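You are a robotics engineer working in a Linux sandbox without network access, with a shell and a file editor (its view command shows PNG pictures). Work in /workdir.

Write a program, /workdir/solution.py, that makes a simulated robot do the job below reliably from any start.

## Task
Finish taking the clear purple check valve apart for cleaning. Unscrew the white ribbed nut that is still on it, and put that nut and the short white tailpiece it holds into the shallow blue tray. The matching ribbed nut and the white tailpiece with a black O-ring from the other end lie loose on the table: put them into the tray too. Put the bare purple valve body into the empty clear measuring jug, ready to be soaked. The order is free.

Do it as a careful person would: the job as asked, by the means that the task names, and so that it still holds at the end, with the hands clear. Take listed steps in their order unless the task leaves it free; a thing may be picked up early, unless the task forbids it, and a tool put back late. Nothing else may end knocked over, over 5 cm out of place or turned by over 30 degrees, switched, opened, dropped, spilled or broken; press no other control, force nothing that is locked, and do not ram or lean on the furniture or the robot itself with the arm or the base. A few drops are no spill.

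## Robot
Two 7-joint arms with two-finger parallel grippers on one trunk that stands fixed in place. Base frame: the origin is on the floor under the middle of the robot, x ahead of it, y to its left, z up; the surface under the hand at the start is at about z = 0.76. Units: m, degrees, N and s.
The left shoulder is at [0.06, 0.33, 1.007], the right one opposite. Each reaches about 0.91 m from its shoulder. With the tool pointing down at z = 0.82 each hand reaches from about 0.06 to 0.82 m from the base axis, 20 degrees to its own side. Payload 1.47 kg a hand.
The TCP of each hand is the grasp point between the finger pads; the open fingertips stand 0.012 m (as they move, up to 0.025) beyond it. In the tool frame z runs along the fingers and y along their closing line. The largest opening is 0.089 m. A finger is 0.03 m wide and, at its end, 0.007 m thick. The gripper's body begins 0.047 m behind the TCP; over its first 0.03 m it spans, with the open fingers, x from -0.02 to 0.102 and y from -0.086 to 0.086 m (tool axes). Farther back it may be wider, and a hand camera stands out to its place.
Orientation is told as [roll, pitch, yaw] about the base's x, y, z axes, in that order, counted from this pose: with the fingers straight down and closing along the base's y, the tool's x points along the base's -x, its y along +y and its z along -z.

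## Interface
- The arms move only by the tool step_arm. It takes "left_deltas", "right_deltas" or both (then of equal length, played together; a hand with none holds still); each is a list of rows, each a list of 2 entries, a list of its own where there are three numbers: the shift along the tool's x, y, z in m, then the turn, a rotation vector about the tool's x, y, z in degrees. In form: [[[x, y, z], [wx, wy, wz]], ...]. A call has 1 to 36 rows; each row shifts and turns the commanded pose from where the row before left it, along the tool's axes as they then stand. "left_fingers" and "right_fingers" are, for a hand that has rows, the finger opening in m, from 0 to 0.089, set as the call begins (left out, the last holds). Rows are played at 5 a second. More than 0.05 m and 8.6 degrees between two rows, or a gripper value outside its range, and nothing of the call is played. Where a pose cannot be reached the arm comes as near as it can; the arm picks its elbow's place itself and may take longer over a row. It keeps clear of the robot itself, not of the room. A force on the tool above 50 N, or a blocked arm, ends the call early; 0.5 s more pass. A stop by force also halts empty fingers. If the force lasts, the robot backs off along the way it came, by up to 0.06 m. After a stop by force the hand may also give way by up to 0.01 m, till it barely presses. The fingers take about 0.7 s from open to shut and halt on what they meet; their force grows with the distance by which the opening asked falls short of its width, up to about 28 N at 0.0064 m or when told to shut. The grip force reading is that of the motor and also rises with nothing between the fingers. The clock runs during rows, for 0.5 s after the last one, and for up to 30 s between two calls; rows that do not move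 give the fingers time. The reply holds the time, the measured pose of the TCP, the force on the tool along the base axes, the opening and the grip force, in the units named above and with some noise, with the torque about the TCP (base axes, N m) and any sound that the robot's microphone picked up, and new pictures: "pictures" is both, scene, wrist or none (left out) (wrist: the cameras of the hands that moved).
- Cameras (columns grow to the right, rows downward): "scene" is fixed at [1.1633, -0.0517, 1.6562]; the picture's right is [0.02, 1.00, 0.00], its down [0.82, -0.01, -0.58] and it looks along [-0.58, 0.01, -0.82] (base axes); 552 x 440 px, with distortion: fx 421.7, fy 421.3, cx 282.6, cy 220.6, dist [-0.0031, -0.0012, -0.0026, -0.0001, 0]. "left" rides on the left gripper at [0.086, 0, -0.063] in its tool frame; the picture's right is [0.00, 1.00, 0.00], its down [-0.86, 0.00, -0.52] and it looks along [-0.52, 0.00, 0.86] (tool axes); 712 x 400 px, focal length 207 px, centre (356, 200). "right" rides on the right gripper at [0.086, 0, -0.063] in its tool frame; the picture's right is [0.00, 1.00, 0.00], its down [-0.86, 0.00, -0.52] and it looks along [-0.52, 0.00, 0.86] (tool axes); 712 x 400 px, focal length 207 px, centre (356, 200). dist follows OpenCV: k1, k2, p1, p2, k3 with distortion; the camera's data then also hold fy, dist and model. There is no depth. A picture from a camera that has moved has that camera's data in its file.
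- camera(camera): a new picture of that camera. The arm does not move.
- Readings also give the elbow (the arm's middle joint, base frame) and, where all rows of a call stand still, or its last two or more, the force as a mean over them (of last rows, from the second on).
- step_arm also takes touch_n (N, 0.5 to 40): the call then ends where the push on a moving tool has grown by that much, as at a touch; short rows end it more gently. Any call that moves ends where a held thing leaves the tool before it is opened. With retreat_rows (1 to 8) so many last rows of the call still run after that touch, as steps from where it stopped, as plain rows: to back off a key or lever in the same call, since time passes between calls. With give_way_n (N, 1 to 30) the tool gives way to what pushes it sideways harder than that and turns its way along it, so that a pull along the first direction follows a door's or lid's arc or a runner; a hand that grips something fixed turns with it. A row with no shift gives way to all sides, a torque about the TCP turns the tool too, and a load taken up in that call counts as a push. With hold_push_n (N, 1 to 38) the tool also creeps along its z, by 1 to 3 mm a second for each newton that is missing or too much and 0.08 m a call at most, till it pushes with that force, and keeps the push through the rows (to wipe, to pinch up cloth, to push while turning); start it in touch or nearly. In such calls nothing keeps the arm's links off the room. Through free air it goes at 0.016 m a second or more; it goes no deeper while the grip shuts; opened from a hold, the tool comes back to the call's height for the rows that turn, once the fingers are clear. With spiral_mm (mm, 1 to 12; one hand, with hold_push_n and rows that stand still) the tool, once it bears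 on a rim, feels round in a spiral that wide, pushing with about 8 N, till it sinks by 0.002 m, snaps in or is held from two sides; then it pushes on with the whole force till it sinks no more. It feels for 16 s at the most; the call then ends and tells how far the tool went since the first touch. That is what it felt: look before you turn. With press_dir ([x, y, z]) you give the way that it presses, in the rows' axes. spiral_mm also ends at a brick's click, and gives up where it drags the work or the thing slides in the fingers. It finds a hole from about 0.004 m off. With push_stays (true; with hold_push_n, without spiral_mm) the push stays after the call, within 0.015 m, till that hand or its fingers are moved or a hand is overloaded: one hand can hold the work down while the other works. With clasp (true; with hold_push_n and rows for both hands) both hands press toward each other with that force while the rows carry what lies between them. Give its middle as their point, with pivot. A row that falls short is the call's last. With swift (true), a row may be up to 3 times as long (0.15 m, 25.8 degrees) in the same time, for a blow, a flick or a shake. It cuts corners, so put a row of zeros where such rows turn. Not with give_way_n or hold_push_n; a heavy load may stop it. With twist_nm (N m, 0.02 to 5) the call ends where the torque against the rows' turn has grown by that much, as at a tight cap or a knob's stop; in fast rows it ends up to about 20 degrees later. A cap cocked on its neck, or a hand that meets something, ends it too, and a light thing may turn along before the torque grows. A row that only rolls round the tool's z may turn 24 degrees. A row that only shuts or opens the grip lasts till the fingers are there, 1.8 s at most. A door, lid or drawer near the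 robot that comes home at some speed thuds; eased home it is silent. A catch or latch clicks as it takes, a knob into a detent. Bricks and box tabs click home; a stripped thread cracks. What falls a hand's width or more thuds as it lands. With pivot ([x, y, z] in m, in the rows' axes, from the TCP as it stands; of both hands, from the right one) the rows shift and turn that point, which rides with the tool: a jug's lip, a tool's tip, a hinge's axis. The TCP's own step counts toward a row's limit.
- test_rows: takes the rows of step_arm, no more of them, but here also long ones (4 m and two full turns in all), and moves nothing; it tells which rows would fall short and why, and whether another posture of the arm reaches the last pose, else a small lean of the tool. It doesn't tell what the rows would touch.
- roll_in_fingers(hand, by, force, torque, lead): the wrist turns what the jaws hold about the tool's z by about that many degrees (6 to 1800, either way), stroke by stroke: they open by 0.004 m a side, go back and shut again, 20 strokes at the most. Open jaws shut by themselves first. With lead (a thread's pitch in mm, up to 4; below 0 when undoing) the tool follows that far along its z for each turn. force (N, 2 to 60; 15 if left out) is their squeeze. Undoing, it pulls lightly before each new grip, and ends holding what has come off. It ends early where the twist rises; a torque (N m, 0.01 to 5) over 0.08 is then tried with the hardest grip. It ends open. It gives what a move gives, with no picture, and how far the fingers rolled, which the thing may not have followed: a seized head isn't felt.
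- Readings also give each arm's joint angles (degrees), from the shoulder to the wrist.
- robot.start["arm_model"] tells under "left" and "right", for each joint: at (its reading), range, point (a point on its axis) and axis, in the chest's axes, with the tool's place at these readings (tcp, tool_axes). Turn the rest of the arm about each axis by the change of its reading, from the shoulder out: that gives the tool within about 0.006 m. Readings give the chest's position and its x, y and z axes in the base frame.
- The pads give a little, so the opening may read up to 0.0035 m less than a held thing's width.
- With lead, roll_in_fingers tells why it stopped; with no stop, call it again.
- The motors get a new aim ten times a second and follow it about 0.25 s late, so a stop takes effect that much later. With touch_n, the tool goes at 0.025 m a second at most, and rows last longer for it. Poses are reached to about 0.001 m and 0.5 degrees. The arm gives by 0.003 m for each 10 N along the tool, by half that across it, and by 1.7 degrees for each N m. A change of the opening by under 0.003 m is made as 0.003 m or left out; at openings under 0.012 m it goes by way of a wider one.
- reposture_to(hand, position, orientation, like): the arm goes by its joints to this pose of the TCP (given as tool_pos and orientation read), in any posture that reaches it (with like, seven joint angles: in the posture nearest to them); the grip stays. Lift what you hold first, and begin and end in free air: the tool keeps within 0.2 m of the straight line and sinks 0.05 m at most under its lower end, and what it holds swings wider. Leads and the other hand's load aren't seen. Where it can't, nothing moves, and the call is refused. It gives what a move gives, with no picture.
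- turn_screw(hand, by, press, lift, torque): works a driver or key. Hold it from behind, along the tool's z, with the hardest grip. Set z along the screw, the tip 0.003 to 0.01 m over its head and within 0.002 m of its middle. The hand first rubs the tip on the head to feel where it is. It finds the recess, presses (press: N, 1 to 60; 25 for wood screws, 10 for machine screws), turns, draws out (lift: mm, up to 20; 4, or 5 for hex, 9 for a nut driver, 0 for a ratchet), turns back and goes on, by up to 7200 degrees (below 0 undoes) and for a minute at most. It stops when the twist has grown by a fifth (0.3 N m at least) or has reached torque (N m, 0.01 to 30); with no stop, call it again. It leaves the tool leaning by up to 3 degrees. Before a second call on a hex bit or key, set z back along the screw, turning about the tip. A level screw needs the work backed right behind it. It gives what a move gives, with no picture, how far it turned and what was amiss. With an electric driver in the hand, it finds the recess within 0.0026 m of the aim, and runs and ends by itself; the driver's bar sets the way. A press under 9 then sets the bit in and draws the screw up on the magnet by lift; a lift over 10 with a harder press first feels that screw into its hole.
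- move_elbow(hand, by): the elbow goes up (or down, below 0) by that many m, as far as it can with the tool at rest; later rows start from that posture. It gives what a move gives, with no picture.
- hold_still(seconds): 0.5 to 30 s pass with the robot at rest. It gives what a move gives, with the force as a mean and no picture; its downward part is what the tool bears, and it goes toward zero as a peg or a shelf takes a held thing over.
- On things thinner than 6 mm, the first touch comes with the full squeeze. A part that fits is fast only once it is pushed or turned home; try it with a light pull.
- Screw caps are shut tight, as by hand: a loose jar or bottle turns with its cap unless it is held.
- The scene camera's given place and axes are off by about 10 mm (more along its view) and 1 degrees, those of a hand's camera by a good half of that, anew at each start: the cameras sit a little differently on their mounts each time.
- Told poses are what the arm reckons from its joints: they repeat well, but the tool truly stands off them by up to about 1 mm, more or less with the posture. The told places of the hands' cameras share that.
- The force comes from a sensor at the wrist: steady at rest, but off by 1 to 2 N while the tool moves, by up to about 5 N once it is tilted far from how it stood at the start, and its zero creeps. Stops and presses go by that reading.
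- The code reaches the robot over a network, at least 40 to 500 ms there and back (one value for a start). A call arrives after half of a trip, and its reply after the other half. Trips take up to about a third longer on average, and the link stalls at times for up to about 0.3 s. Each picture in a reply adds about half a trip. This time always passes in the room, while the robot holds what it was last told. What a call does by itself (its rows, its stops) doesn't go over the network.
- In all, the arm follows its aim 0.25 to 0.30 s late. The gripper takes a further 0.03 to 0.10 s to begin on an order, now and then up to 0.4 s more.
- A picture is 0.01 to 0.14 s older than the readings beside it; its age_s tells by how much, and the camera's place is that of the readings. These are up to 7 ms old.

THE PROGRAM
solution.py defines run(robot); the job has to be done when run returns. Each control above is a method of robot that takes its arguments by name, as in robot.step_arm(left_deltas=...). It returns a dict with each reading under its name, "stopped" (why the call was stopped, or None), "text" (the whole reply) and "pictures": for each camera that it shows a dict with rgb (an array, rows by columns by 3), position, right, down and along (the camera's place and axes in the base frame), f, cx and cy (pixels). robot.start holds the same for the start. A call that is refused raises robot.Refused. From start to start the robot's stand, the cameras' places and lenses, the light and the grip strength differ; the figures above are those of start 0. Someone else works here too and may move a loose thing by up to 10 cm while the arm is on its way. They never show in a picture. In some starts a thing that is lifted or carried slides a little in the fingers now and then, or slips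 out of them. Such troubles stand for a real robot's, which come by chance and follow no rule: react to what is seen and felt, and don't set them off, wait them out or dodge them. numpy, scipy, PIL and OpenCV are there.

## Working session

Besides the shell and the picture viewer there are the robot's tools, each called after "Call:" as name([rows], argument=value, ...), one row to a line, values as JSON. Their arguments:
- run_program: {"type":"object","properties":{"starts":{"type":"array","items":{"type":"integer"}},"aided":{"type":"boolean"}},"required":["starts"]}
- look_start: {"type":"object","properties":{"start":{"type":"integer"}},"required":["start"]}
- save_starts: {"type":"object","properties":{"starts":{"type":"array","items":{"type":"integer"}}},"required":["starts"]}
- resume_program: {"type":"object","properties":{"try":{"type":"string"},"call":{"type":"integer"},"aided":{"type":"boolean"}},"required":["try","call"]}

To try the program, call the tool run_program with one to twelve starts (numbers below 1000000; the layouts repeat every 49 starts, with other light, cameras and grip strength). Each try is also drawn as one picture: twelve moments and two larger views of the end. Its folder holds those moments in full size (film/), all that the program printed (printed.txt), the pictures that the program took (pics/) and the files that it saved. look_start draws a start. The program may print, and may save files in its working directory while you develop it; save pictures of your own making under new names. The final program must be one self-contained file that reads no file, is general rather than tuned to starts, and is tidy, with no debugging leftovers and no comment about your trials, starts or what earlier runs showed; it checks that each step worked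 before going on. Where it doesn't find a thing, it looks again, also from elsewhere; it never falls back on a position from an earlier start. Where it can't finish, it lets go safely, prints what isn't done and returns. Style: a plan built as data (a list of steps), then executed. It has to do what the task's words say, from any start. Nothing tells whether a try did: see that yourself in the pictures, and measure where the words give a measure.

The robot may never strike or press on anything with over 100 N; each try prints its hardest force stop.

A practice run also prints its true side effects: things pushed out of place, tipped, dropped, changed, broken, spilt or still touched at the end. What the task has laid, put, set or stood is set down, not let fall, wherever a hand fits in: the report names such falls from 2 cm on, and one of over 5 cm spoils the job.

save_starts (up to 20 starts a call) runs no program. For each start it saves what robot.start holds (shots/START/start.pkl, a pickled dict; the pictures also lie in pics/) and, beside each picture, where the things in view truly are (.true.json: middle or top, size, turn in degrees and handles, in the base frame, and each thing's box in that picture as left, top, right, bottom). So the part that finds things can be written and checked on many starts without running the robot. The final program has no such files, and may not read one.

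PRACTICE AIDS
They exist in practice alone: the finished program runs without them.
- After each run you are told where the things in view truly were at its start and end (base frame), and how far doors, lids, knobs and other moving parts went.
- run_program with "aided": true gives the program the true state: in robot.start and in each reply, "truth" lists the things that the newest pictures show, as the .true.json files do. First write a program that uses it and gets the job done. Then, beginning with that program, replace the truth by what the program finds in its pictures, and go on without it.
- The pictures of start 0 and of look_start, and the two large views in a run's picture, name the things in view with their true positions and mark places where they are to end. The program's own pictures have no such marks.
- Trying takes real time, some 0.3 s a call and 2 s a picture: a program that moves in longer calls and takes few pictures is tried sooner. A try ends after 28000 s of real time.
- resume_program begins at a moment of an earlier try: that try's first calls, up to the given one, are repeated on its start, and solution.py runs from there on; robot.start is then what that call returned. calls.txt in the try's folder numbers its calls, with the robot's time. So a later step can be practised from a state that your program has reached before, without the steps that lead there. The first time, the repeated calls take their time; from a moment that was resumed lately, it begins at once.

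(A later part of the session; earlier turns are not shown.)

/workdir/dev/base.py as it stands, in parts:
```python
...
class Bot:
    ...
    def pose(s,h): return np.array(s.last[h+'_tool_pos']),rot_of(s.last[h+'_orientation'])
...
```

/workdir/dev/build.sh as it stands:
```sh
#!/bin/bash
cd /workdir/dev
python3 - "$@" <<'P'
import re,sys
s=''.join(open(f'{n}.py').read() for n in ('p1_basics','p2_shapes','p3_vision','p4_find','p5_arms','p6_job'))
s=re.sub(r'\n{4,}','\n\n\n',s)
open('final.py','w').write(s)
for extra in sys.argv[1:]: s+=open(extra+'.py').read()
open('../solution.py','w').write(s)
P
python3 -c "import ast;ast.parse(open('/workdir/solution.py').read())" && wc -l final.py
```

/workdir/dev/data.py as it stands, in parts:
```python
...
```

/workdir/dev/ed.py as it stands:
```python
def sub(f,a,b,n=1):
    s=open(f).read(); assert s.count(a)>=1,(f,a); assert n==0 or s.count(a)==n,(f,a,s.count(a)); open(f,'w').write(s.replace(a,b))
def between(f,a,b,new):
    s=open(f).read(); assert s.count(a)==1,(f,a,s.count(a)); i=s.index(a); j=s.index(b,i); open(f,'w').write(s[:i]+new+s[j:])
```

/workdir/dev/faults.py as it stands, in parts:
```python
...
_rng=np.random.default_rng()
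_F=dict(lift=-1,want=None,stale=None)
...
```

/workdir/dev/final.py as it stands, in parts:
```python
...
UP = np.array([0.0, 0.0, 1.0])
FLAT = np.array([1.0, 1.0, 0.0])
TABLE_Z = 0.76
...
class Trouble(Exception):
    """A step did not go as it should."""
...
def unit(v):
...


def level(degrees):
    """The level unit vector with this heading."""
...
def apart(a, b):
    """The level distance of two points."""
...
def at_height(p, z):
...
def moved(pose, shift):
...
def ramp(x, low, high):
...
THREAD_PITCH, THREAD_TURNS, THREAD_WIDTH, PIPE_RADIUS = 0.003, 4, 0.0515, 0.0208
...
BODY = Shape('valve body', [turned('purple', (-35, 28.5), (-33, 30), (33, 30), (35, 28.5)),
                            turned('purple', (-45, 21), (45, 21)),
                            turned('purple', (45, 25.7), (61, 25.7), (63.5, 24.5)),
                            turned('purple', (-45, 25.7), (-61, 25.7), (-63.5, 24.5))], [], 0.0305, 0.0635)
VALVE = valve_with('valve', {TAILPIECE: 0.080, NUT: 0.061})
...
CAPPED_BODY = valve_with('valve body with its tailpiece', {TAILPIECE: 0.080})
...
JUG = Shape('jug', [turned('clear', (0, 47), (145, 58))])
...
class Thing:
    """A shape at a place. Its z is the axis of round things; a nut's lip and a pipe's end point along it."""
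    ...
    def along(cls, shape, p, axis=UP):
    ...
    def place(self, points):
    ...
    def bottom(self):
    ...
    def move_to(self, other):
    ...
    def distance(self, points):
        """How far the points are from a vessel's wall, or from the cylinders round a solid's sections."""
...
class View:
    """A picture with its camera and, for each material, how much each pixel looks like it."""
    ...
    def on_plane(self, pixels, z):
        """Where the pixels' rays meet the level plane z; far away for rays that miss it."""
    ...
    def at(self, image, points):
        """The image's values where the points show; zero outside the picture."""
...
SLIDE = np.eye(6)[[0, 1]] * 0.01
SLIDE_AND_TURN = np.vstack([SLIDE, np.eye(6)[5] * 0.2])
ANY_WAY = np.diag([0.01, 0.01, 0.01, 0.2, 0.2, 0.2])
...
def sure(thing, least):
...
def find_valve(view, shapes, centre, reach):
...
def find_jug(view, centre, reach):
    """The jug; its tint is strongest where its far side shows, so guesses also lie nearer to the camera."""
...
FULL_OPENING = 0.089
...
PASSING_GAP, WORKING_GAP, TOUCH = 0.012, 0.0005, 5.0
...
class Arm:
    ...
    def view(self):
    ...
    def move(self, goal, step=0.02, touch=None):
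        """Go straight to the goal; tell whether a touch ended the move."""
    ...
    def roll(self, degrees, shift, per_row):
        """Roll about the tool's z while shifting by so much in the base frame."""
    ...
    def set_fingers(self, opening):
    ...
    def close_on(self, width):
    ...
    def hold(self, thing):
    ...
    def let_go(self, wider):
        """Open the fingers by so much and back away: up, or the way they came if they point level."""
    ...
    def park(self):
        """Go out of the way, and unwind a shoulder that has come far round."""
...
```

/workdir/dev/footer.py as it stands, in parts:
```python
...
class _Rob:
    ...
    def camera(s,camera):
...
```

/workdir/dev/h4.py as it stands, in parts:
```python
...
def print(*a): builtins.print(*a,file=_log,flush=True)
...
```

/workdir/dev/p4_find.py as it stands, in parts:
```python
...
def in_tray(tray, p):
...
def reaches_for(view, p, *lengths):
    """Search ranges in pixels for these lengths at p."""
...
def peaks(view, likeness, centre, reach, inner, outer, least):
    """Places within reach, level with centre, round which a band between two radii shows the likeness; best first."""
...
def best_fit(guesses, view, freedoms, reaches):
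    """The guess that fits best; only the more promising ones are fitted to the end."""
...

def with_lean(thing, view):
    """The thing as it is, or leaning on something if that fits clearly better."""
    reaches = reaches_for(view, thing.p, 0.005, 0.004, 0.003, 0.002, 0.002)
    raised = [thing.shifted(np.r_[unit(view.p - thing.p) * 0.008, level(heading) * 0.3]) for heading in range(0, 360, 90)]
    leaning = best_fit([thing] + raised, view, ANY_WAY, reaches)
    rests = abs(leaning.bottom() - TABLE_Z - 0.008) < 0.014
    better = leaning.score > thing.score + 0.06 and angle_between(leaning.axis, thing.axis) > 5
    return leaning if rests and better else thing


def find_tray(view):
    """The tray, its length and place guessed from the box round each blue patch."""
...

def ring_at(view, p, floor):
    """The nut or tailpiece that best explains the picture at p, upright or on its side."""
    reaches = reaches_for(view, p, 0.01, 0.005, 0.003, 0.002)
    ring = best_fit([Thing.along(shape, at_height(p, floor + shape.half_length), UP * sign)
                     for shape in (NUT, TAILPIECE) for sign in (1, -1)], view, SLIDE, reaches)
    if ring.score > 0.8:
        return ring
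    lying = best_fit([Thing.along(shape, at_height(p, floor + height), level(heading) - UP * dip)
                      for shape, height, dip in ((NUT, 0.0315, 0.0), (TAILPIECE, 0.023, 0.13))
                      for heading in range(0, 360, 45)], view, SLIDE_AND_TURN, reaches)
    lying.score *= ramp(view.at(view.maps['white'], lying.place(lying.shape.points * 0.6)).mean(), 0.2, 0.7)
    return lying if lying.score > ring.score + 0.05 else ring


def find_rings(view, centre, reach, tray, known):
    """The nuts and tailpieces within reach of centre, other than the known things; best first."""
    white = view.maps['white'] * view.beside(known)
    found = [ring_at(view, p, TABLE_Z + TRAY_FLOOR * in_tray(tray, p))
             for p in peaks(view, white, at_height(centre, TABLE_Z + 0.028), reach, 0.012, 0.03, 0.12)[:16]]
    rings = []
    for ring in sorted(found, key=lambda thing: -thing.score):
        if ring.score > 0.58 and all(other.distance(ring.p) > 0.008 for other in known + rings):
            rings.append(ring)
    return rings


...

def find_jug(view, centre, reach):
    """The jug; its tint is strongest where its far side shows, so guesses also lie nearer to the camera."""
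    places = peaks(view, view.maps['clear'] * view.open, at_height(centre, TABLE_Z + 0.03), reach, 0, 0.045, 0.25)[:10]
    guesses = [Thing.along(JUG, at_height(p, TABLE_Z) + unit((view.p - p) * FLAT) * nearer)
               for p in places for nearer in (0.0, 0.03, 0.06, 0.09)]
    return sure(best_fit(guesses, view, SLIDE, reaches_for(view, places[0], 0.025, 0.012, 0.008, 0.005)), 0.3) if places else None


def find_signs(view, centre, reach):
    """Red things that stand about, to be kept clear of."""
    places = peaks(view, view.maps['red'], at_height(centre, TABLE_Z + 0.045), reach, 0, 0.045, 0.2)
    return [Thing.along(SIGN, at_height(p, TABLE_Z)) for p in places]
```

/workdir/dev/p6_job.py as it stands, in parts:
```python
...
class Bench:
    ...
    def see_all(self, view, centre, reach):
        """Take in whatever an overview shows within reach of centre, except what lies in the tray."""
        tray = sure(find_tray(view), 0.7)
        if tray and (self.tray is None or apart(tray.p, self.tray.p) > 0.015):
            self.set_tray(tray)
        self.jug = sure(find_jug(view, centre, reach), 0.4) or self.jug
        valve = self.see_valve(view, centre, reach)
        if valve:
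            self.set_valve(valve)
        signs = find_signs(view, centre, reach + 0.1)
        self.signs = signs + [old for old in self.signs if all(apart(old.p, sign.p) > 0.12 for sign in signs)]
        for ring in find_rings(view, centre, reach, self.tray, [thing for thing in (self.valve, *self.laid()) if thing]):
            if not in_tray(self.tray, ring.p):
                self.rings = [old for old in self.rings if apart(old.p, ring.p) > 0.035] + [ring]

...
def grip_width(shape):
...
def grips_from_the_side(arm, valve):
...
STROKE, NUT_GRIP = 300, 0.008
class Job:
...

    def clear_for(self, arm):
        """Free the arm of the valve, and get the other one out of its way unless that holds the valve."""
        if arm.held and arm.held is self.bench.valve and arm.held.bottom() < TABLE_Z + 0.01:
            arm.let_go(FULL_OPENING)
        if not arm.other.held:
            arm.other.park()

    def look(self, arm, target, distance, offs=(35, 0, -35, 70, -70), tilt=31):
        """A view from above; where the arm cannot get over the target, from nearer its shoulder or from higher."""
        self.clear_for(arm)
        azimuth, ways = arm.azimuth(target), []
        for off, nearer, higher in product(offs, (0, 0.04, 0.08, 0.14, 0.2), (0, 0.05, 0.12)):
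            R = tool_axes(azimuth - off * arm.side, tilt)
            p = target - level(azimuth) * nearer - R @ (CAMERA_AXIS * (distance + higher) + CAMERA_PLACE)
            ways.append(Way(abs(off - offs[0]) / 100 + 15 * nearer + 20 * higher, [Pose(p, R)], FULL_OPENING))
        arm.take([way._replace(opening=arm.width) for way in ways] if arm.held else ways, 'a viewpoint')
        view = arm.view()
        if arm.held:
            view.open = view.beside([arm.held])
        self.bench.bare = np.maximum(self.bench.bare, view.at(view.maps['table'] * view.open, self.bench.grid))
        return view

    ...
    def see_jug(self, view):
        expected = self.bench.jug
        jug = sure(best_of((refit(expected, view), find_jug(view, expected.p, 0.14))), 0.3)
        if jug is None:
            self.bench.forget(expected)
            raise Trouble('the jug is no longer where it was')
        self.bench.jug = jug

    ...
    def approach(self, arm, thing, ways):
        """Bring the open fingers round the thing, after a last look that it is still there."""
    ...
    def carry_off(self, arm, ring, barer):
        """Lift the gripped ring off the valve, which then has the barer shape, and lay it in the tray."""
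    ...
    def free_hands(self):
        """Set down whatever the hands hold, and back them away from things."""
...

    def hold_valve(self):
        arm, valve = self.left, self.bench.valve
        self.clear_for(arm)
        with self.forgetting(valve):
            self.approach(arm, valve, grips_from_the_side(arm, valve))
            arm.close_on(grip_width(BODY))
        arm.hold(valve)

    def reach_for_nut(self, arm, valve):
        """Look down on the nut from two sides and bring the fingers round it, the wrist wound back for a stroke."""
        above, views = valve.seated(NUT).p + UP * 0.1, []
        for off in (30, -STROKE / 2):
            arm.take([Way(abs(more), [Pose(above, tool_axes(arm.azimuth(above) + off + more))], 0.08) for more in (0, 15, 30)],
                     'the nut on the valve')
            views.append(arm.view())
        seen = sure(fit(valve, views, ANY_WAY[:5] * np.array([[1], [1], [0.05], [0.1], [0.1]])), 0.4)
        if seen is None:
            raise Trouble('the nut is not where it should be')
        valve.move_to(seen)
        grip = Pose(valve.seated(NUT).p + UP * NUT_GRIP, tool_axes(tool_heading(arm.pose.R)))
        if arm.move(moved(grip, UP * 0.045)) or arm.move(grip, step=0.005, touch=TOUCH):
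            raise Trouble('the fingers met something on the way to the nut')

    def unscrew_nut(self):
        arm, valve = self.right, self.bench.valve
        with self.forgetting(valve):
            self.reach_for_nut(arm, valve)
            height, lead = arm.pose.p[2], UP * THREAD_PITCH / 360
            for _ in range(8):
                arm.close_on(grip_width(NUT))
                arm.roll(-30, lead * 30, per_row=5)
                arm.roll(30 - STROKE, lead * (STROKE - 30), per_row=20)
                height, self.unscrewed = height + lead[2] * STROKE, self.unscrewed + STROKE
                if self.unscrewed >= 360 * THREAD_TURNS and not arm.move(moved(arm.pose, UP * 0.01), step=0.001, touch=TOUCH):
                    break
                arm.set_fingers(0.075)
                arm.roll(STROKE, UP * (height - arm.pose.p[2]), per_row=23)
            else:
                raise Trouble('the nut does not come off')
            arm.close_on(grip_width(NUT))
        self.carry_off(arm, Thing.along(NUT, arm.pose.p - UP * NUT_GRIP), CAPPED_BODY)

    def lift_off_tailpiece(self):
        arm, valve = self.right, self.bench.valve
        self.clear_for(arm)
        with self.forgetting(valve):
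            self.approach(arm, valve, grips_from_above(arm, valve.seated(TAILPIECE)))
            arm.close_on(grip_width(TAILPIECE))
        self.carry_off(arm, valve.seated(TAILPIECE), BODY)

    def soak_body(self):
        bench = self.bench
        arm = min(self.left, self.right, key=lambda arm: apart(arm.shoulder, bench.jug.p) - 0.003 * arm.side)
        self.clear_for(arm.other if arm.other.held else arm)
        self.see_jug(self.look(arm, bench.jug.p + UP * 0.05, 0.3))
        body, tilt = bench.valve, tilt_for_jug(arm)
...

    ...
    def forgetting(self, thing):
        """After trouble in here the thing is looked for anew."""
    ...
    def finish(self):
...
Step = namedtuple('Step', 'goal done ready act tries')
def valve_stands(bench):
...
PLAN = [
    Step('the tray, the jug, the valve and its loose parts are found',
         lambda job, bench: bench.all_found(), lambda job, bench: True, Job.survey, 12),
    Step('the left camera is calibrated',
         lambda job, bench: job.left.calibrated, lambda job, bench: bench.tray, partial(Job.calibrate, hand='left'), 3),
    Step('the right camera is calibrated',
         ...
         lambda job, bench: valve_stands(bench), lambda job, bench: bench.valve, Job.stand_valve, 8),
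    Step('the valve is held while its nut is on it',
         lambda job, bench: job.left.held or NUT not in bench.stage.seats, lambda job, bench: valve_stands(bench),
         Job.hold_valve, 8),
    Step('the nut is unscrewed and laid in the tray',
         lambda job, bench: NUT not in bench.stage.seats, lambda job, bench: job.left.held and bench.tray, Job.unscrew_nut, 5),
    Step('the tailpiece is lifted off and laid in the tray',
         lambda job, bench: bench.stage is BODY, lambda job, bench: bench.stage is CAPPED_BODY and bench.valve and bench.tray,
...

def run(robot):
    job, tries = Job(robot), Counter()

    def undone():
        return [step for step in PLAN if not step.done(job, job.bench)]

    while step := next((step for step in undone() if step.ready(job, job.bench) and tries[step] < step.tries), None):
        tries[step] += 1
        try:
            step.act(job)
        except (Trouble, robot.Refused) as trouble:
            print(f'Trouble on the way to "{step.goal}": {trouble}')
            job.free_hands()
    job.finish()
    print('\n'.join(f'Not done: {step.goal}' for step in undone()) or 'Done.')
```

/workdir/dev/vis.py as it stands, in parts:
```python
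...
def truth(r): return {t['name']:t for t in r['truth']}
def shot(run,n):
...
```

View /workdir/pics/a.png

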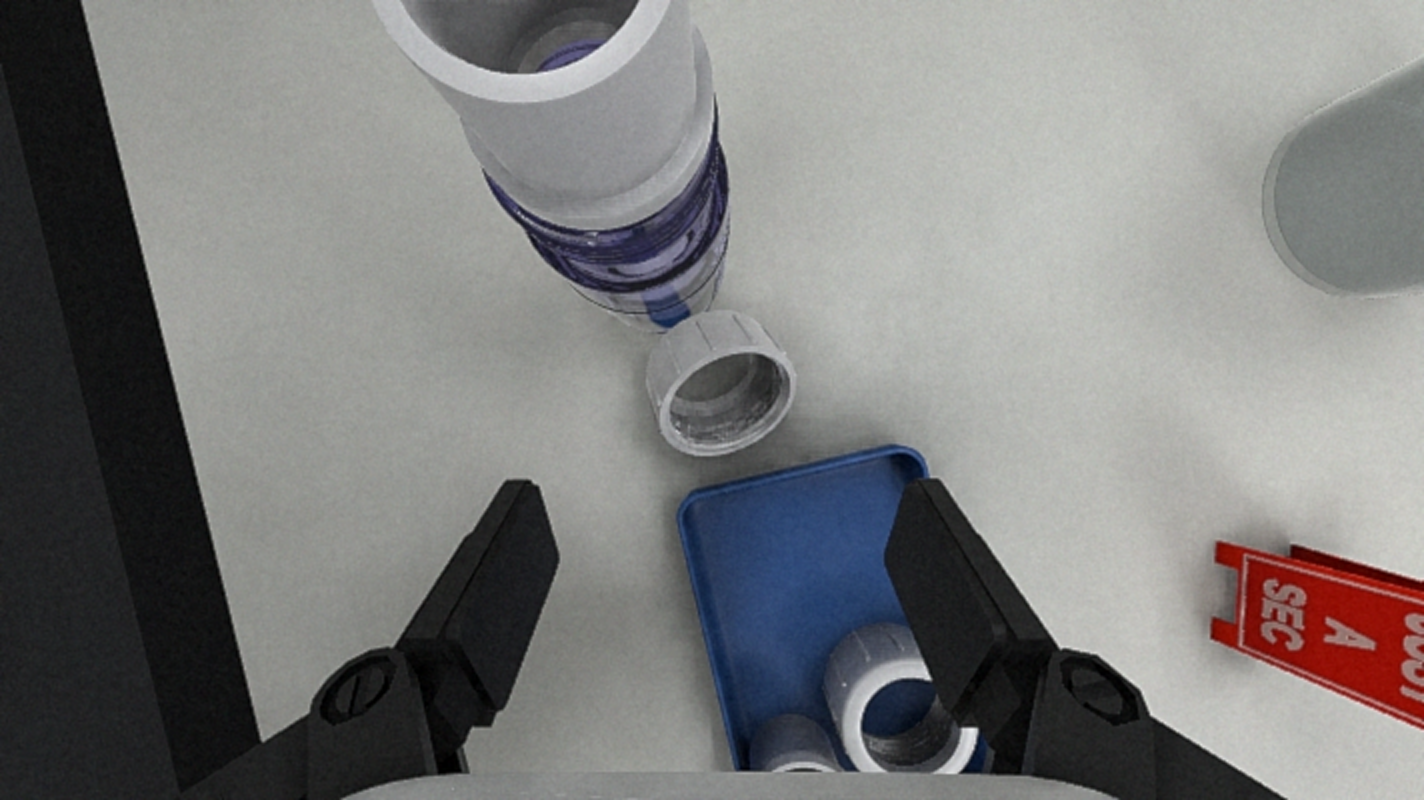

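```bash
cd /workdir/dev && python3 - <<'E'
from ed import *
between('p4_find.py','def ring_at(','def find_rings(','''def ring_at(view, p, floor):
    """The nut or tailpiece that best explains the picture at p: upright, on its side or leaning on something."""
    reaches = reaches_for(view, p, 0.01, 0.005, 0.003, 0.002)
    ring = best_fit([Thing.along(shape, at_height(p, floor + shape.half_length), UP * sign)
                     for shape in (NUT, TAILPIECE) for sign in (1, -1)], view, SLIDE, reaches)
    lying = [Thing.along(shape, at_height(p, floor + height), level(heading) - UP * dip)
             for shape, height, dip in ((NUT, 0.0315, 0.0), (TAILPIECE, 0.023, 0.13)) for heading in range(0, 360, 45)]
    leaning = [Thing.along(shape, at_height(p, floor + 0.029), 0.8 * level(heading) + UP * sign)
               for shape in (NUT, TAILPIECE) for sign in (1, -1) for heading in range(0, 360, 60)]
    for guesses, freedoms, doubt in ((lying, SLIDE_AND_TURN, 0.05), (leaning, ANY_WAY, 0.15)):
        if ring.score < 0.8:
            other = best_fit(guesses, view, freedoms, reaches)
            whiteness = view.at(view.maps['white'], other.place(other.shape.points * 0.6)).mean()
            other.score *= ramp(whiteness, 0.2, 0.7) * rests(other)
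            ring = other if other.score > max(ring.score, 0.53) + doubt else ring
    return ring


''')
sub('p4_find.py','''def with_lean(thing, view):''','''def rests(thing):
    """Whether the thing's lowest point is near enough to the table for it to rest there, or on something low."""
    return abs(thing.bottom() - TABLE_Z - 0.008) < 0.014


def with_lean(thing, view):''')
sub('p4_find.py','''    rests = abs(leaning.bottom() - TABLE_Z - 0.008) < 0.014
''','')
sub('p4_find.py','return leaning if rests and better else thing','return leaning if rests(leaning) and better else thing')
E
./build.sh footer && cat > t19.py <<'E'
from vis import *
import time
for n in (24,25,26):
    v,r=shot('024_start35',n)
    T=truth(r)
    valve=Thing.along(CAPPED_BODY,[0.499,0.141,0.824])
    tray=find_tray(v)
    t=time.process_time()
    rings=find_rings(v,np.array([0.513,0.08,0.774]),0.13 if n==25 else 0.28,tray,[valve])
    print(n,time.process_time()-t,[(x.shape.name,x.p,round(x.tilt),round(x.score,2)) for x in rings])
E
python3 t19.py; cat t18.py | head -60
```

```text
1496 final.py
24 0.3683591420000001 [('tailpiece', array([ 0.507, -0.109,  0.78 ]), 0, 0.91), ('nut', array([ 0.562, -0.083,  0.778]), 0, 0.87), ('nut', array([0.513, 0.082, 0.794]), 42, np.float32(0.82))]
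25 0.35346977999999996 [('nut', array([0.513, 0.083, 0.791]), 42, np.float32(0.76))]
26 0.557154476 [('tailpiece', array([ 0.508, -0.109,  0.78 ]), 0, 0.9), ('nut', array([ 0.562, -0.083,  0.778]), 0, 0.86), ('nut', array([0.514, 0.082, 0.794]), 42, np.float32(0.83))]
exec(open('vis.py').read())
for jug in ([0.9,0,0.76],[0.9,0.05,0.76],[0.85,0,0.76],[0.85,0.1,0.76],[0.8,0,0.76],[0.93,-0.03,0.76],[0.97,0.03,0.76],[1.0,0.0,0.76],[0.9,-0.1,0.76],[0.9,0.15,0.76]):
    j=fake(0); b=j.bench
    put(j.right,[-3,-44,-8,131,-6,93,-69],0.089); put(j.left,[-4,12,-3,128,86,94,-140],0.089)
    b.jug=Thing.along(JUG,jug); b.valve=Thing.along(BODY,[0.5,0.06,0.8235]); b.stage=BODY
    arm=min(j.left,j.right,key=lambda arm: apart(arm.shoulder,b.jug.p)-0.003*arm.side)
    if arm is j.right: put(j.left,[-24,-44,5,131,3,93,-80],0.089)
    def follow(poses,opening=None,touch=None,arm=arm):
        q=arm.joints
        for p in poses: q=arm.kinematics.solve(p,q)
        if arm.held: arm.held.move_to(carried(arm.held,arm.pose,poses[-1]))
        arm.pose,arm.joints=poses[-1],q
    arm.follow=follow; arm.view=lambda:shot('014_start0',32)[0]
    out=f'{jug} {arm.hand}'
    try:
        j.look(arm,b.jug.p+UP*0.05,0.3); tilt=tilt_for_jug(arm); out+=f' tilt {tilt}'
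        w=arm.take(grips_on_the_thread(arm,b.valve,tilt),'body',[b.valve]); arm.move(w.stops[-1]); arm.width=0.0515; arm.hold(b.valve); arm.move(moved(arm.pose,UP*0.05)); out+=f' {np.degrees(arm.joints[4:6]).round()}'
        arm.take(ways_before_jug(arm),'before'); out+=f' {np.degrees(arm.joints[4:6]).round()}'
        w=arm.take(ways_into_jug(arm),'into',[JUG_WITH_SPOUT]); out+=f' {np.degrees(arm.joints).round()} h{tool_heading(arm.pose.R):.0f}'
        arm.move(w.stops[-1]); out+=f' bottom {b.valve.bottom()-0.763:.3f} off {apart(b.valve.p,b.jug.p):.3f}'
    except Trouble as e: out+=' '+str(e)
    print(out)
```

```bash
cd /workdir/dev && cat > t20.py <<'E'
from vis import *
import time,os,sys
from multiprocessing import Pool
def one(f):
    r=pickle.load(open(f,'rb')); c=list(r['pictures'])[0]
    if not r.get('truth'): return []
    v=View(r['pictures'][c],r['tint'],r['mount']); T=truth(r)
    if r['width']<0.07: return []
    centre=v.on_plane(v.centre,TABLE_Z)
    if np.linalg.norm(centre-v.p)>0.6: return []
    tray=sure(find_tray(v),0.6)
    valve=find_valve(v,[VALVE,CAPPED_BODY,BODY],centre,0.3)
    out=[]
    t=time.process_time()
    rings=find_rings(v,centre,0.28,tray,[valve] if valve else [])
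    dt=time.process_time()-t
    for x in rings:
        d=min([(np.linalg.norm(np.array(t['centre'])-x.p),n,t.get('tilt')) for n,t in T.items() if ('nut' in n or 'tailpiece' in n) and 'centre' in t] or [(9,'',0)])
        ok=d[0]<0.015 and x.shape.name in d[1]
        terr=abs(min(d[2],180-d[2])-x.tilt) if ok else 0
        out.append(('ring',f[14:],ok,terr,x.shape.name,x.p.round(3).tolist(),round(x.tilt),round(float(x.score),2),d,dt))
    j=sure(find_jug(v,centre,0.28),0.4)
    if j is not None:
        t=T.get('measuring jug'); d=apart(j.p,t['centre']) if t else 9
        out.append(('jug',f[14:],d<0.05,0,j.p.round(3).tolist(),round(float(j.score),2),d,tray and round(apart(tray.p,j.p),3)))
    return out
if __name__=='__main__':
    fs=sorted(f for pat in sys.argv[1:] for f in glob.glob(f'/workdir/runs/{pat}/shot*.pkl'))
    with Pool(os.cpu_count()) as p: res=[x for o in p.map(one,fs,chunksize=4) for x in o]
    print(len(fs),'shots',os.cpu_count(),'cpus')
    for k in ('ring','jug'):
        rs=[x for x in res if x[0]==k]; print(k,len(rs),'false',sum(not x[2] for x in rs),'tilt wrong',sum(x[3]>15 for x in rs))
        for x in rs:
            if not x[2] or x[3]>15: print('  ',x[1:])
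E
time python3 t20.py '024_*' 2>&1 | cut -c1-230 | head -120
```

```text
464 shots 2 cpus
ring 645 false 42 tilt wrong 7
   ('024_start27/shot07_right.pkl', np.False_, 0, 'tailpiece', [0.632, 0.109, 0.804], 34, 0.82, (np.float64(0.0739571333751505), 'outlet union nut', 90), 0.8511883359999999)
   ('024_start27/shot08_right.pkl', np.False_, 0, 'tailpiece', [0.592, 0.035, 0.776], 13, 0.69, (np.float64(0.017278374085110567), 'outlet tailpiece', 90), 0.5285311369999999)
   ('024_start27/shot09_right.pkl', np.False_, 0, 'tailpiece', [0.636, 0.109, 0.783], 83, 0.63, (np.float64(0.07510175455388537), 'outlet union nut', 90), 0.7169258599999999)
   ('024_start28/shot07_right.pkl', np.False_, 0, 'tailpiece', [0.443, 0.066, 0.776], 0, 0.91, (np.float64(0.017554471921015027), 'inlet tailpiece', 0), 0.5243068730000005)
   ('024_start28/shot08_right.pkl', np.False_, 0, 'nut', [0.403, -0.043, 0.774], 0, 0.73, (np.float64(0.018377307534918456), 'inlet union nut', 0), 0.7264904600000008)
   ('024_start29/shot06_right.pkl', False, 0, 'nut', [0.587, 0.088, 0.792], 90, 0.61, (np.float64(0.011677752311768898), 'outlet tailpiece', 90), 0.20298698700000273)
   ('024_start29/shot13_right.pkl', False, 0, 'nut', [0.6, 0.081, 0.792], 90, 0.61, (np.float64(0.009352456254518892), 'outlet tailpiece', 90), 0.39606026399999905)
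   ('024_start29/shot17_right.pkl', False, 0, 'nut', [0.599, 0.079, 0.792], 90, 0.59, (np.float64(0.00855492572368451), 'outlet tailpiece', 90), 0.5978863590000003)
   ('024_start29/shot22_right.pkl', np.False_, 0, 'nut', [0.563, -0.071, 0.803], 25, 0.88, (np.float64(0.027556882914075997), 'inlet union nut', 0), 1.4977722719999988)
   ('024_start30/shot01_left.pkl', True, 82.59308787150476, 'tailpiece', [0.452, 0.094, 0.783], 83, 0.84, (np.float64(0.009761074106311595), 'inlet tailpiece', 0), 1.1445725519999996)
   ('024_start30/shot03_left.pkl', np.False_, 0, 'tailpiece', [0.632, 0.111, 0.804], 34, 0.82, (np.float64(0.0761458273184785), 'outlet union nut', 90), 0.9355711559999946)
   ('024_start30/shot13_right.pkl', True, 49.08880959782665, 'nut', [0.6, 0.045, 0.792], 41, 0.76, (np.float64(0.0014188189221122389), 'outlet union nut', 90), 0.3757856009999969)
   ('024_start30/shot17_right.pkl', True, 58.64743861389336, 'nut', [0.6, 0.045, 0.791], 31, 0.71, (np.float64(0.0016919970534763783), 'outlet union nut', 90), 0.6140249940000047)
   ('024_start31/shot03_left.pkl', np.False_, 0, 'tailpiece', [0.639, 0.059, 0.79], 34, 0.83, (np.float64(0.07635662885079554), 'outlet union nut', 90), 1.0458032460000055)
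   ('024_start31/shot03_left.pkl', False, 0, 'nut', [0.593, -0.02, 0.792], 90, 0.58, (np.float64(0.0036822397232851244), 'outlet tailpiece', 90), 1.0458032460000055)
   ('024_start31/shot05_left.pkl', np.False_, 0, 'tailpiece', [0.456, 0.032, 0.776], 0, 0.59, (np.float64(0.018746508198464656), 'inlet tailpiece', 0), 0.3627274440000008)
   ('024_start31/shot17_right.pkl', False, 0, 'nut', [0.59, -0.019, 0.792], 90, 0.58, (np.float64(0.0037126556945088025), 'outlet tailpiece', 90), 0.8179727069999956)
   ('024_start31/shot26_right.pkl', np.False_, 0, 'nut', [0.451, 0.019, 0.774], 0, 0.58, (np.float64(0.16479520480594112), 'outlet union nut', 0), 1.5777390500000052)
   ('024_start31/shot31_left.pkl', np.False_, 0, 'tailpiece', [0.874, 0.016, 0.783], 83, 0.63, (np.float64(0.37006564734719316), 'inlet union nut', 0), 0.6455153959999933)
   ('024_start31/shot36_left.pkl', np.False_, 0, 'tailpiece', [0.872, 0.014, 0.783], 83, 0.65, (np.float64(0.36697324709232887), 'inlet union nut', 0), 0.8584111299999932)
   ('024_start31/shot41_left.pkl', np.False_, 0, 'tailpiece', [0.873, 0.015, 0.783], 83, 0.67, (np.float64(0.3682149495102646), 'inlet union nut', 0), 0.799747386000007)
   ('024_start31/shot46_left.pkl', np.False_, 0, 'tailpiece', [0.873, 0.015, 0.783], 83, 0.65, (np.float64(0.3680351104207233), 'inlet union nut', 0), 0.7056383700000026)
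   ('024_start31/shot51_left.pkl', np.False_, 0, 'tailpiece', [0.873, 0.015, 0.783], 83, 0.65, (np.float64(0.3676423493618938), 'inlet union nut', 0), 0.6499929109999982)
   ('024_start31/shot56_left.pkl', np.False_, 0, 'tailpiece', [0.873, 0.014, 0.783], 83, 0.63, (np.float64(0.36755653288285767), 'inlet union nut', 0), 0.8109877830000016)
   ('024_start31/shot61_left.pkl', np.False_, 0, 'tailpiece', [0.873, 0.016, 0.783], 83, 0.65, (np.float64(0.3684723576327566), 'inlet union nut', 0), 0.8180481689999937)
   ('024_start31/shot66_left.pkl', np.False_, 0, 'tailpiece', [0.874, 0.015, 0.783], 83, 0.66, (np.float64(0.36854341265768437), 'inlet union nut', 0), 0.8136657350000007)
   ('024_start31/shot71_left.pkl', np.False_, 0, 'tailpiece', [0.872, 0.013, 0.783], 83, 0.61, (np.float64(0.3667126594251367), 'inlet union nut', 0), 0.8339697350000108)
   ('024_start31/shot76_left.pkl', np.False_, 0, 'tailpiece', [0.874, 0.015, 0.783], 83, 0.63, (np.float64(0.36888495649722647), 'inlet union nut', 0), 0.6741697799999997)
   ('024_start31/shot77_left.pkl', np.False_, 0, 'tailpiece', [0.873, 0.015, 0.783], 83, 0.6, (np.float64(0.3684792662247533), 'inlet union nut', 0), 0.6666277890000032)
   ('024_start31/shot81_left.pkl', np.False_, 0, 'tailpiece', [0.872, 0.012, 0.783], 83, 0.67, (np.float64(0.36581062023798117), 'inlet union nut', 0), 0.8151768870000069)
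   ('024_start32/shot07_right.pkl', False, 0, 'tailpiece', [0.418, 0.038, 0.776], 0, 0.6, (np.float64(0.012006150409082705), 'inlet union nut', 0), 0.7121932240000035)
   ('024_start33/shot01_left.pkl', np.False_, 0, 'tailpiece', [0.465, 0.105, 0.776], 0, 0.94, (np.float64(0.015767795177198937), 'inlet tailpiece', 0), 0.9730360669999953)
   ('024_start33/shot02_left.pkl', False, 0, 'nut', [0.596, 0.034, 0.792], 90, 0.74, (np.float64(0.00832976768688229), 'outlet tailpiece', 90), 0.23598163999999144)
   ('024_start33/shot03_left.pkl', np.False_, 0, 'tailpiece', [0.623, 0.104, 0.802], 35, 0.85, (np.float64(0.06575544836340509), 'outlet union nut', 90), 0.4108225340000047)
   ('024_start34/shot02_left.pkl', np.False_, 0, 'tailpiece', [0.44, 0.065, 0.776], 0, 0.69, (np.float64(0.017491472344269822), 'inlet tailpiece', 0), 0.35109374000001026)
   ('024_start34/shot09_right.pkl', np.False_, 0, 'tailpiece', [0.642, 0.063, 0.783], 83, 0.65, (np.float64(0.08141040065273325), 'outlet union nut', 90), 0.5247778029999779)
   ('024_start35/shot13_right.pkl', False, 0, 'nut', [0.597, 0.079, 0.792], 90, 0.62, (np.float64(0.006054566797827999), 'outlet tailpiece', 90), 0.23077812599998992)
   ('024_start35/shot17_right.pkl', False, 0, 'nut', [0.597, 0.079, 0.792], 90, 0.7, (np.float64(0.006385114411789353), 'outlet tailpiece', 90), 0.6334915570000135)
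   ('024_start35/shot22_right.pkl', True, 25.824615697018956, 'nut', [0.564, -0.091, 0.787], 26, 0.83, (np.float64(0.01244310941299915), 'inlet union nut', 0), 1.6124659400000212)
   ('024_start35/shot22_right.pkl', np.False_, 0, 'tailpiece', [0.433, 0.284, 0.783], 83, 0.66, (np.float64(0.18937732660183296), 'outlet union nut', 0), 1.6124659400000212)
   ('024_start35/shot32_right.pkl', np.False_, 0, 'nut', [0.513, 0.08, 0.774], 0, 0.66, (np.float64(0.01565562399535652), 'outlet union nut', 134), 0.5364869850000105)
   ('024_start35/shot34_right.pkl', np.False_, 0, 'nut', [0.513, 0.08, 0.774], 0, 0.67, (np.float64(0.015583845722831937), 'outlet union nut', 134), 0.5587137720000044)
   ('024_start35/shot38_right.pkl', np.False_, 0, 'nut', [0.513, 0.08, 0.774], 0, 0.69, (np.float64(0.01563709530193465), 'outlet union nut', 134), 0.6914328519999913)
   ('024_start35/shot72_left.pkl', np.False_, 0, 'nut', [0.514, 0.08, 0.774], 0, 0.84, (np.float64(0.015630570514210514), 'outlet union nut', 135), 1.0967248729999994)
   ('024_start35/shot73_left.pkl', True, 45.0, 'nut', [0.517, 0.077, 0.792], 90, 0.72, (np.float64(0.005514751561950482), 'outlet union nut', 135), 0.4073296219999918)
   ('024_start36/shot02_left.pkl', np.False_, 0, 'tailpiece', [0.457, 0.087, 0.776], 0, 0.77, (np.float64(0.015001364957890694), 'inlet tailpiece', 0), 0.7098004959999855)
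   ('024_start36/shot03_left.pkl', np.False_, 0, 'tailpiece', [0.629, 0.104, 0.799], 35, 0.83, (np.float64(0.06772008489527004), 'outlet union nut', 90), 0.726755680999986)
   ('024_start36/shot13_right.pkl', True, 60.483306874946535, 'nut', [0.598, 0.046, 0.792], 30, 0.71, (np.float64(0.002223625228003617), 'outlet union nut', 90), 0.23261111800002254)
   ('024_start36/shot20_right.pkl', True, 48.981590051979104, 'nut', [0.598, 0.047, 0.79], 41, 0.74, (np.float64(0.0029683503976372385), 'outlet union nut', 90), 0.42034436099999084)
jug 76 false 7 tilt wrong 0
   ('024_start31/shot27_right.pkl', False, 0, [0.522, -0.152, 0.76], 0.41, 0.3751221057119417, 0.014)
   ('024_start35/shot26_right.pkl', False, 0, [0.542, -0.003, 0.76], 0.42, 0.338501586315239, 0.045)
   ('024_start35/shot32_right.pkl', False, 0, [0.542, -0.003, 0.76], 0.43, 0.33873391038911504, 0.045)
   ('024_start35/shot34_right.pkl', False, 0, [0.543, -0.003, 0.76], 0.4, 0.3379218027573642, 0.045)
   ('024_start35/shot36_right.pkl', False, 0, [0.543, -0.003, 0.76], 0.41, 0.33799159015618024, 0.045)
   ('024_start35/shot40_right.pkl', False, 0, [0.543, -0.003, 0.76], 0.41, 0.3380512548936411, 0.045)
   ('024_start35/shot80_left.pkl', False, 0, [0.523, -0.006, 0.76], 0.41, 0.35811868325986707, 0.047)
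real	3m48.615s
user	7m13.577s
sys	0m3.338s
```

```bash
cd /workdir/dev && python3 - <<'E'
from ed import *
between('p4_find.py','def ring_at(','def find_rings(','''def ring_at(view, p, floor):
    """The nut or tailpiece that best explains the picture at p: upright, on its side or, seen from close by, leaning."""
    reaches = reaches_for(view, p, 0.01, 0.005, 0.003, 0.002)

    def better(ring, guesses, freedoms, margin):
        if ring.score > 0.8:
            return ring
        other = best_fit(guesses, view, freedoms, reaches)
        whiteness = view.at(view.maps['white'], other.place(other.shape.points * 0.6)).mean()
        other.score *= ramp(whiteness, 0.2, 0.7) * rests(other)
        return other if other.score > max(ring.score, 0.53) + margin else ring

    ends = list(product((NUT, TAILPIECE), (UP, -UP)))
    upright = [Thing.along(shape, at_height(p, floor + shape.half_length), axis) for shape, axis in ends]
    lying = [Thing.along(shape, at_height(p, floor + height), level(heading) - UP * dip)
             for shape, height, dip in ((NUT, 0.0315, 0.0), (TAILPIECE, 0.023, 0.13)) for heading in range(0, 360, 45)]
    leaning = [Thing.along(shape, at_height(p, floor + 0.029), axis + 0.8 * level(heading))
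               for shape, axis in ends for heading in range(0, 360, 60)]
    ring = better(best_fit(upright, view, SLIDE, reaches), lying, SLIDE_AND_TURN, 0.05)
    return better(ring, leaning, ANY_WAY, 0.15) if np.linalg.norm(p - view.p) < 0.27 else ring


''')
between('p4_find.py','def find_jug(','def find_signs(','''def find_jug(view, centre, reach, tray):
    """The jug; its tint is strongest where its far side shows, so guesses also lie nearer to the camera."""
    def clear_of_tray(jug):
        return tray is None or not in_tray(tray, jug.p) and tray.distance(jug.p) > 0.035

    places = peaks(view, view.maps['clear'] * view.open, at_height(centre, TABLE_Z + 0.03), reach, 0, 0.045, 0.25)[:10]
    guesses = [Thing.along(JUG, at_height(p, TABLE_Z) + unit((view.p - p) * FLAT) * nearer)
               for p in places for nearer in (0.0, 0.03, 0.06, 0.09)]
    reaches = reaches_for(view, (places or [centre])[0], 0.025, 0.012, 0.008, 0.005)
    jug = sure(best_fit(filter(clear_of_tray, guesses), view, SLIDE, reaches), 0.3)
    return jug if jug and clear_of_tray(jug) else None


''')
sub('p6_job.py','''        self.jug = sure(find_jug(view, centre, reach), 0.4) or self.jug
''','''        jug = sure(find_jug(view, centre, reach, self.tray), 0.4)
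        if jug and (self.jug is None or apart(jug.p, self.jug.p) < 0.13 or jug.score > self.jug.score):
            self.jug = jug
''')
sub('p6_job.py','''            if not in_tray(self.tray, ring.p):
                self.rings''','''            if not in_tray(self.tray, ring.p) and not (self.jug and apart(ring.p, self.jug.p) < 0.07):
                self.rings''')
sub('p6_job.py','find_jug(view, expected.p, 0.14)','find_jug(view, expected.p, 0.14, self.bench.tray)')
sub('p6_job.py','''            arm.close_on(grip_width(NUT))
        self.carry_off(arm, Thing.along(NUT''','''            arm.close_on(grip_width(NUT))
            self.left.let_go(FULL_OPENING)
        valve.move_to(Thing.along(valve.shape, at_height(arm.pose.p, TABLE_Z + BODY.half_length)))
        self.carry_off(arm, Thing.along(NUT''')
between('p6_job.py','def run(robot):','    job.finish()','''def run(robot):
    job, tries, failures = Job(robot), Counter(), Counter()

    def undone():
        return [step for step in PLAN if not step.done(job, job.bench)]

    while ready := [step for step in undone() if step.ready(job, job.bench) and tries[step] < step.tries]:
        step = min(ready, key=lambda step: failures[step] // 2)  # a step that keeps failing waits for the others
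        tries[step] += 1
        try:
            step.act(job)
        except (Trouble, robot.Refused) as trouble:
            failures[step] += 1
            print(f'Trouble on the way to "{step.goal}": {trouble}')
            job.free_hands()
''')
E
./build.sh footer; sed -i 's/find_jug(v,centre,0.28)/find_jug(v,centre,0.28,tray)/' t20.py; python3 t19.py
```

```text
1511 final.py
24 0.18850371500000007 [('tailpiece', array([ 0.507, -0.109,  0.78 ]), 0, 0.91), ('nut', array([ 0.562, -0.083,  0.778]), 0, 0.87), ('nut', array([0.513, 0.08 , 0.774]), 0, 0.66)]
25 0.33490481800000005 [('nut', array([0.513, 0.083, 0.791]), 42, np.float32(0.76))]
26 0.2647449930000001 [('tailpiece', array([ 0.508, -0.109,  0.78 ]), 0, 0.9), ('nut', array([ 0.562, -0.083,  0.778]), 0, 0.86), ('nut', array([0.513, 0.08 , 0.774]), 0, 0.64)]
```

```bash
cd /workdir/dev && python3 - <<'E'
from ed import *
f='p6_job.py'
sub(f,'failures[step] // 2','failures[step] // 3')
between(f,'    def clear_for(self, arm):','    def look(self','')
sub(f,'''        self.clear_for(arm)
        azimuth, ways''','''        arm.other.park()
        azimuth, ways''')
between(f,'    def hold_valve(self):','    def reach_for_nut','''    def hold_valve(self, arm, valve):
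        arm.other.park()
        self.approach(arm, valve, grips_from_the_side(arm, valve))
        arm.close_on(grip_width(BODY))
        arm.hold(valve)

''')
between(f,'    def unscrew_nut(self):','    def lift_off_tailpiece','''    def turn_till_free(self, arm):
        """Undo the nut stroke by stroke, rising with its thread, till a light pull lifts it."""
        height, lead = arm.pose.p[2], UP * THREAD_PITCH / 360
        for _ in range(8):
            arm.close_on(grip_width(NUT))
            arm.roll(-30, lead * 30, per_row=5)
            arm.roll(30 - STROKE, lead * (STROKE - 30), per_row=20)
            height, self.unscrewed = height + lead[2] * STROKE, self.unscrewed + STROKE
            if self.unscrewed >= 360 * THREAD_TURNS and not arm.move(moved(arm.pose, UP * 0.01), step=0.001, touch=TOUCH):
                return arm.close_on(grip_width(NUT))
            arm.set_fingers(0.075)
            arm.roll(STROKE, UP * (height - arm.pose.p[2]), per_row=23)
        raise Trouble('the nut does not come off')

    def unscrew_nut(self):
        """The left hand holds the body only while the nut turns, and lets go while the nut still encloses the tailpiece."""
        arm, valve = self.right, self.bench.valve
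        with self.forgetting(valve):
            self.hold_valve(self.left, valve)
            self.reach_for_nut(arm, valve)
            self.turn_till_free(arm)
            self.left.let_go(FULL_OPENING)
        valve.move_to(Thing.along(valve.shape, at_height(arm.pose.p, TABLE_Z + BODY.half_length)))
        self.carry_off(arm, Thing.along(NUT, arm.pose.p - UP * NUT_GRIP), CAPPED_BODY)

''')
sub(f,'''        arm, valve = self.right, self.bench.valve
        self.clear_for(arm)
''','''        arm, valve = self.right, self.bench.valve
        arm.other.park()
''')
sub(f,'''        self.clear_for(arm.other if arm.other.held else arm)
''','')
between(f,"    Step('the valve is held while its nut is on it',","    Step('the tailpiece is lifted off","""    Step('the nut is unscrewed and laid in the tray',
         lambda job, bench: NUT not in bench.stage.seats, lambda job, bench: valve_stands(bench) and bench.tray, Job.unscrew_nut, 8),
""")
open('faults.py','a').write('''

# stale beliefs: as if the thing had been moved
def _shift(t):
    d=level(_rng.uniform(0,360))*_rng.uniform(0.03,0.1)
    _p('FAULT stale',t.shape.name,_f(d)); print('FAULT stale',_F['stale'],t.shape.name,np.round(d,2)); t.p=t.p+d; return d
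_N=Counter()
def _due(name):
    _N[name]+=1; return _F['stale']==(name,_N[name])
def _pre(cls,name,fn):
    f=getattr(cls,name)
    def g(*a,**k):
        if _due(name): a=fn(*a) or a
        return f(*a,**k)
    setattr(cls,name,g)
def _sh_tray(job,*a):
    laid=[r for r in job.bench.laid() if r is not job.right.held]; d=_shift(job.bench.tray)
    for r in laid: r.p=r.p+d
def _sh_appr(job,arm,thing,ways):
    ways=list(ways); d=_shift(thing); return job,arm,thing,[w._replace(stops=[moved(s,d) for s in w.stops]) for w in ways]
_pre(Job,'look_for_ring',lambda job,arm,r:_shift(r) is None and None)
_pre(Job,'look_for_valve',lambda job,arm:_shift(job.bench.valve) is None and None)
_pre(Job,'approach',_sh_appr)
_pre(Job,'lay_in_tray',_sh_tray)
def ways_before_jug(arm,_w=ways_before_jug):
    if _due('before_jug'): _shift(arm.bench.jug)
    return _w(arm)
if _F.get('stales'): _F['stale']=tuple(_F['stales'][int(_rng.integers(len(_F['stales'])))])
''')
E
grep -n clear_for p6_job.py; ./build.sh footer
```

```text
1502 final.py
```

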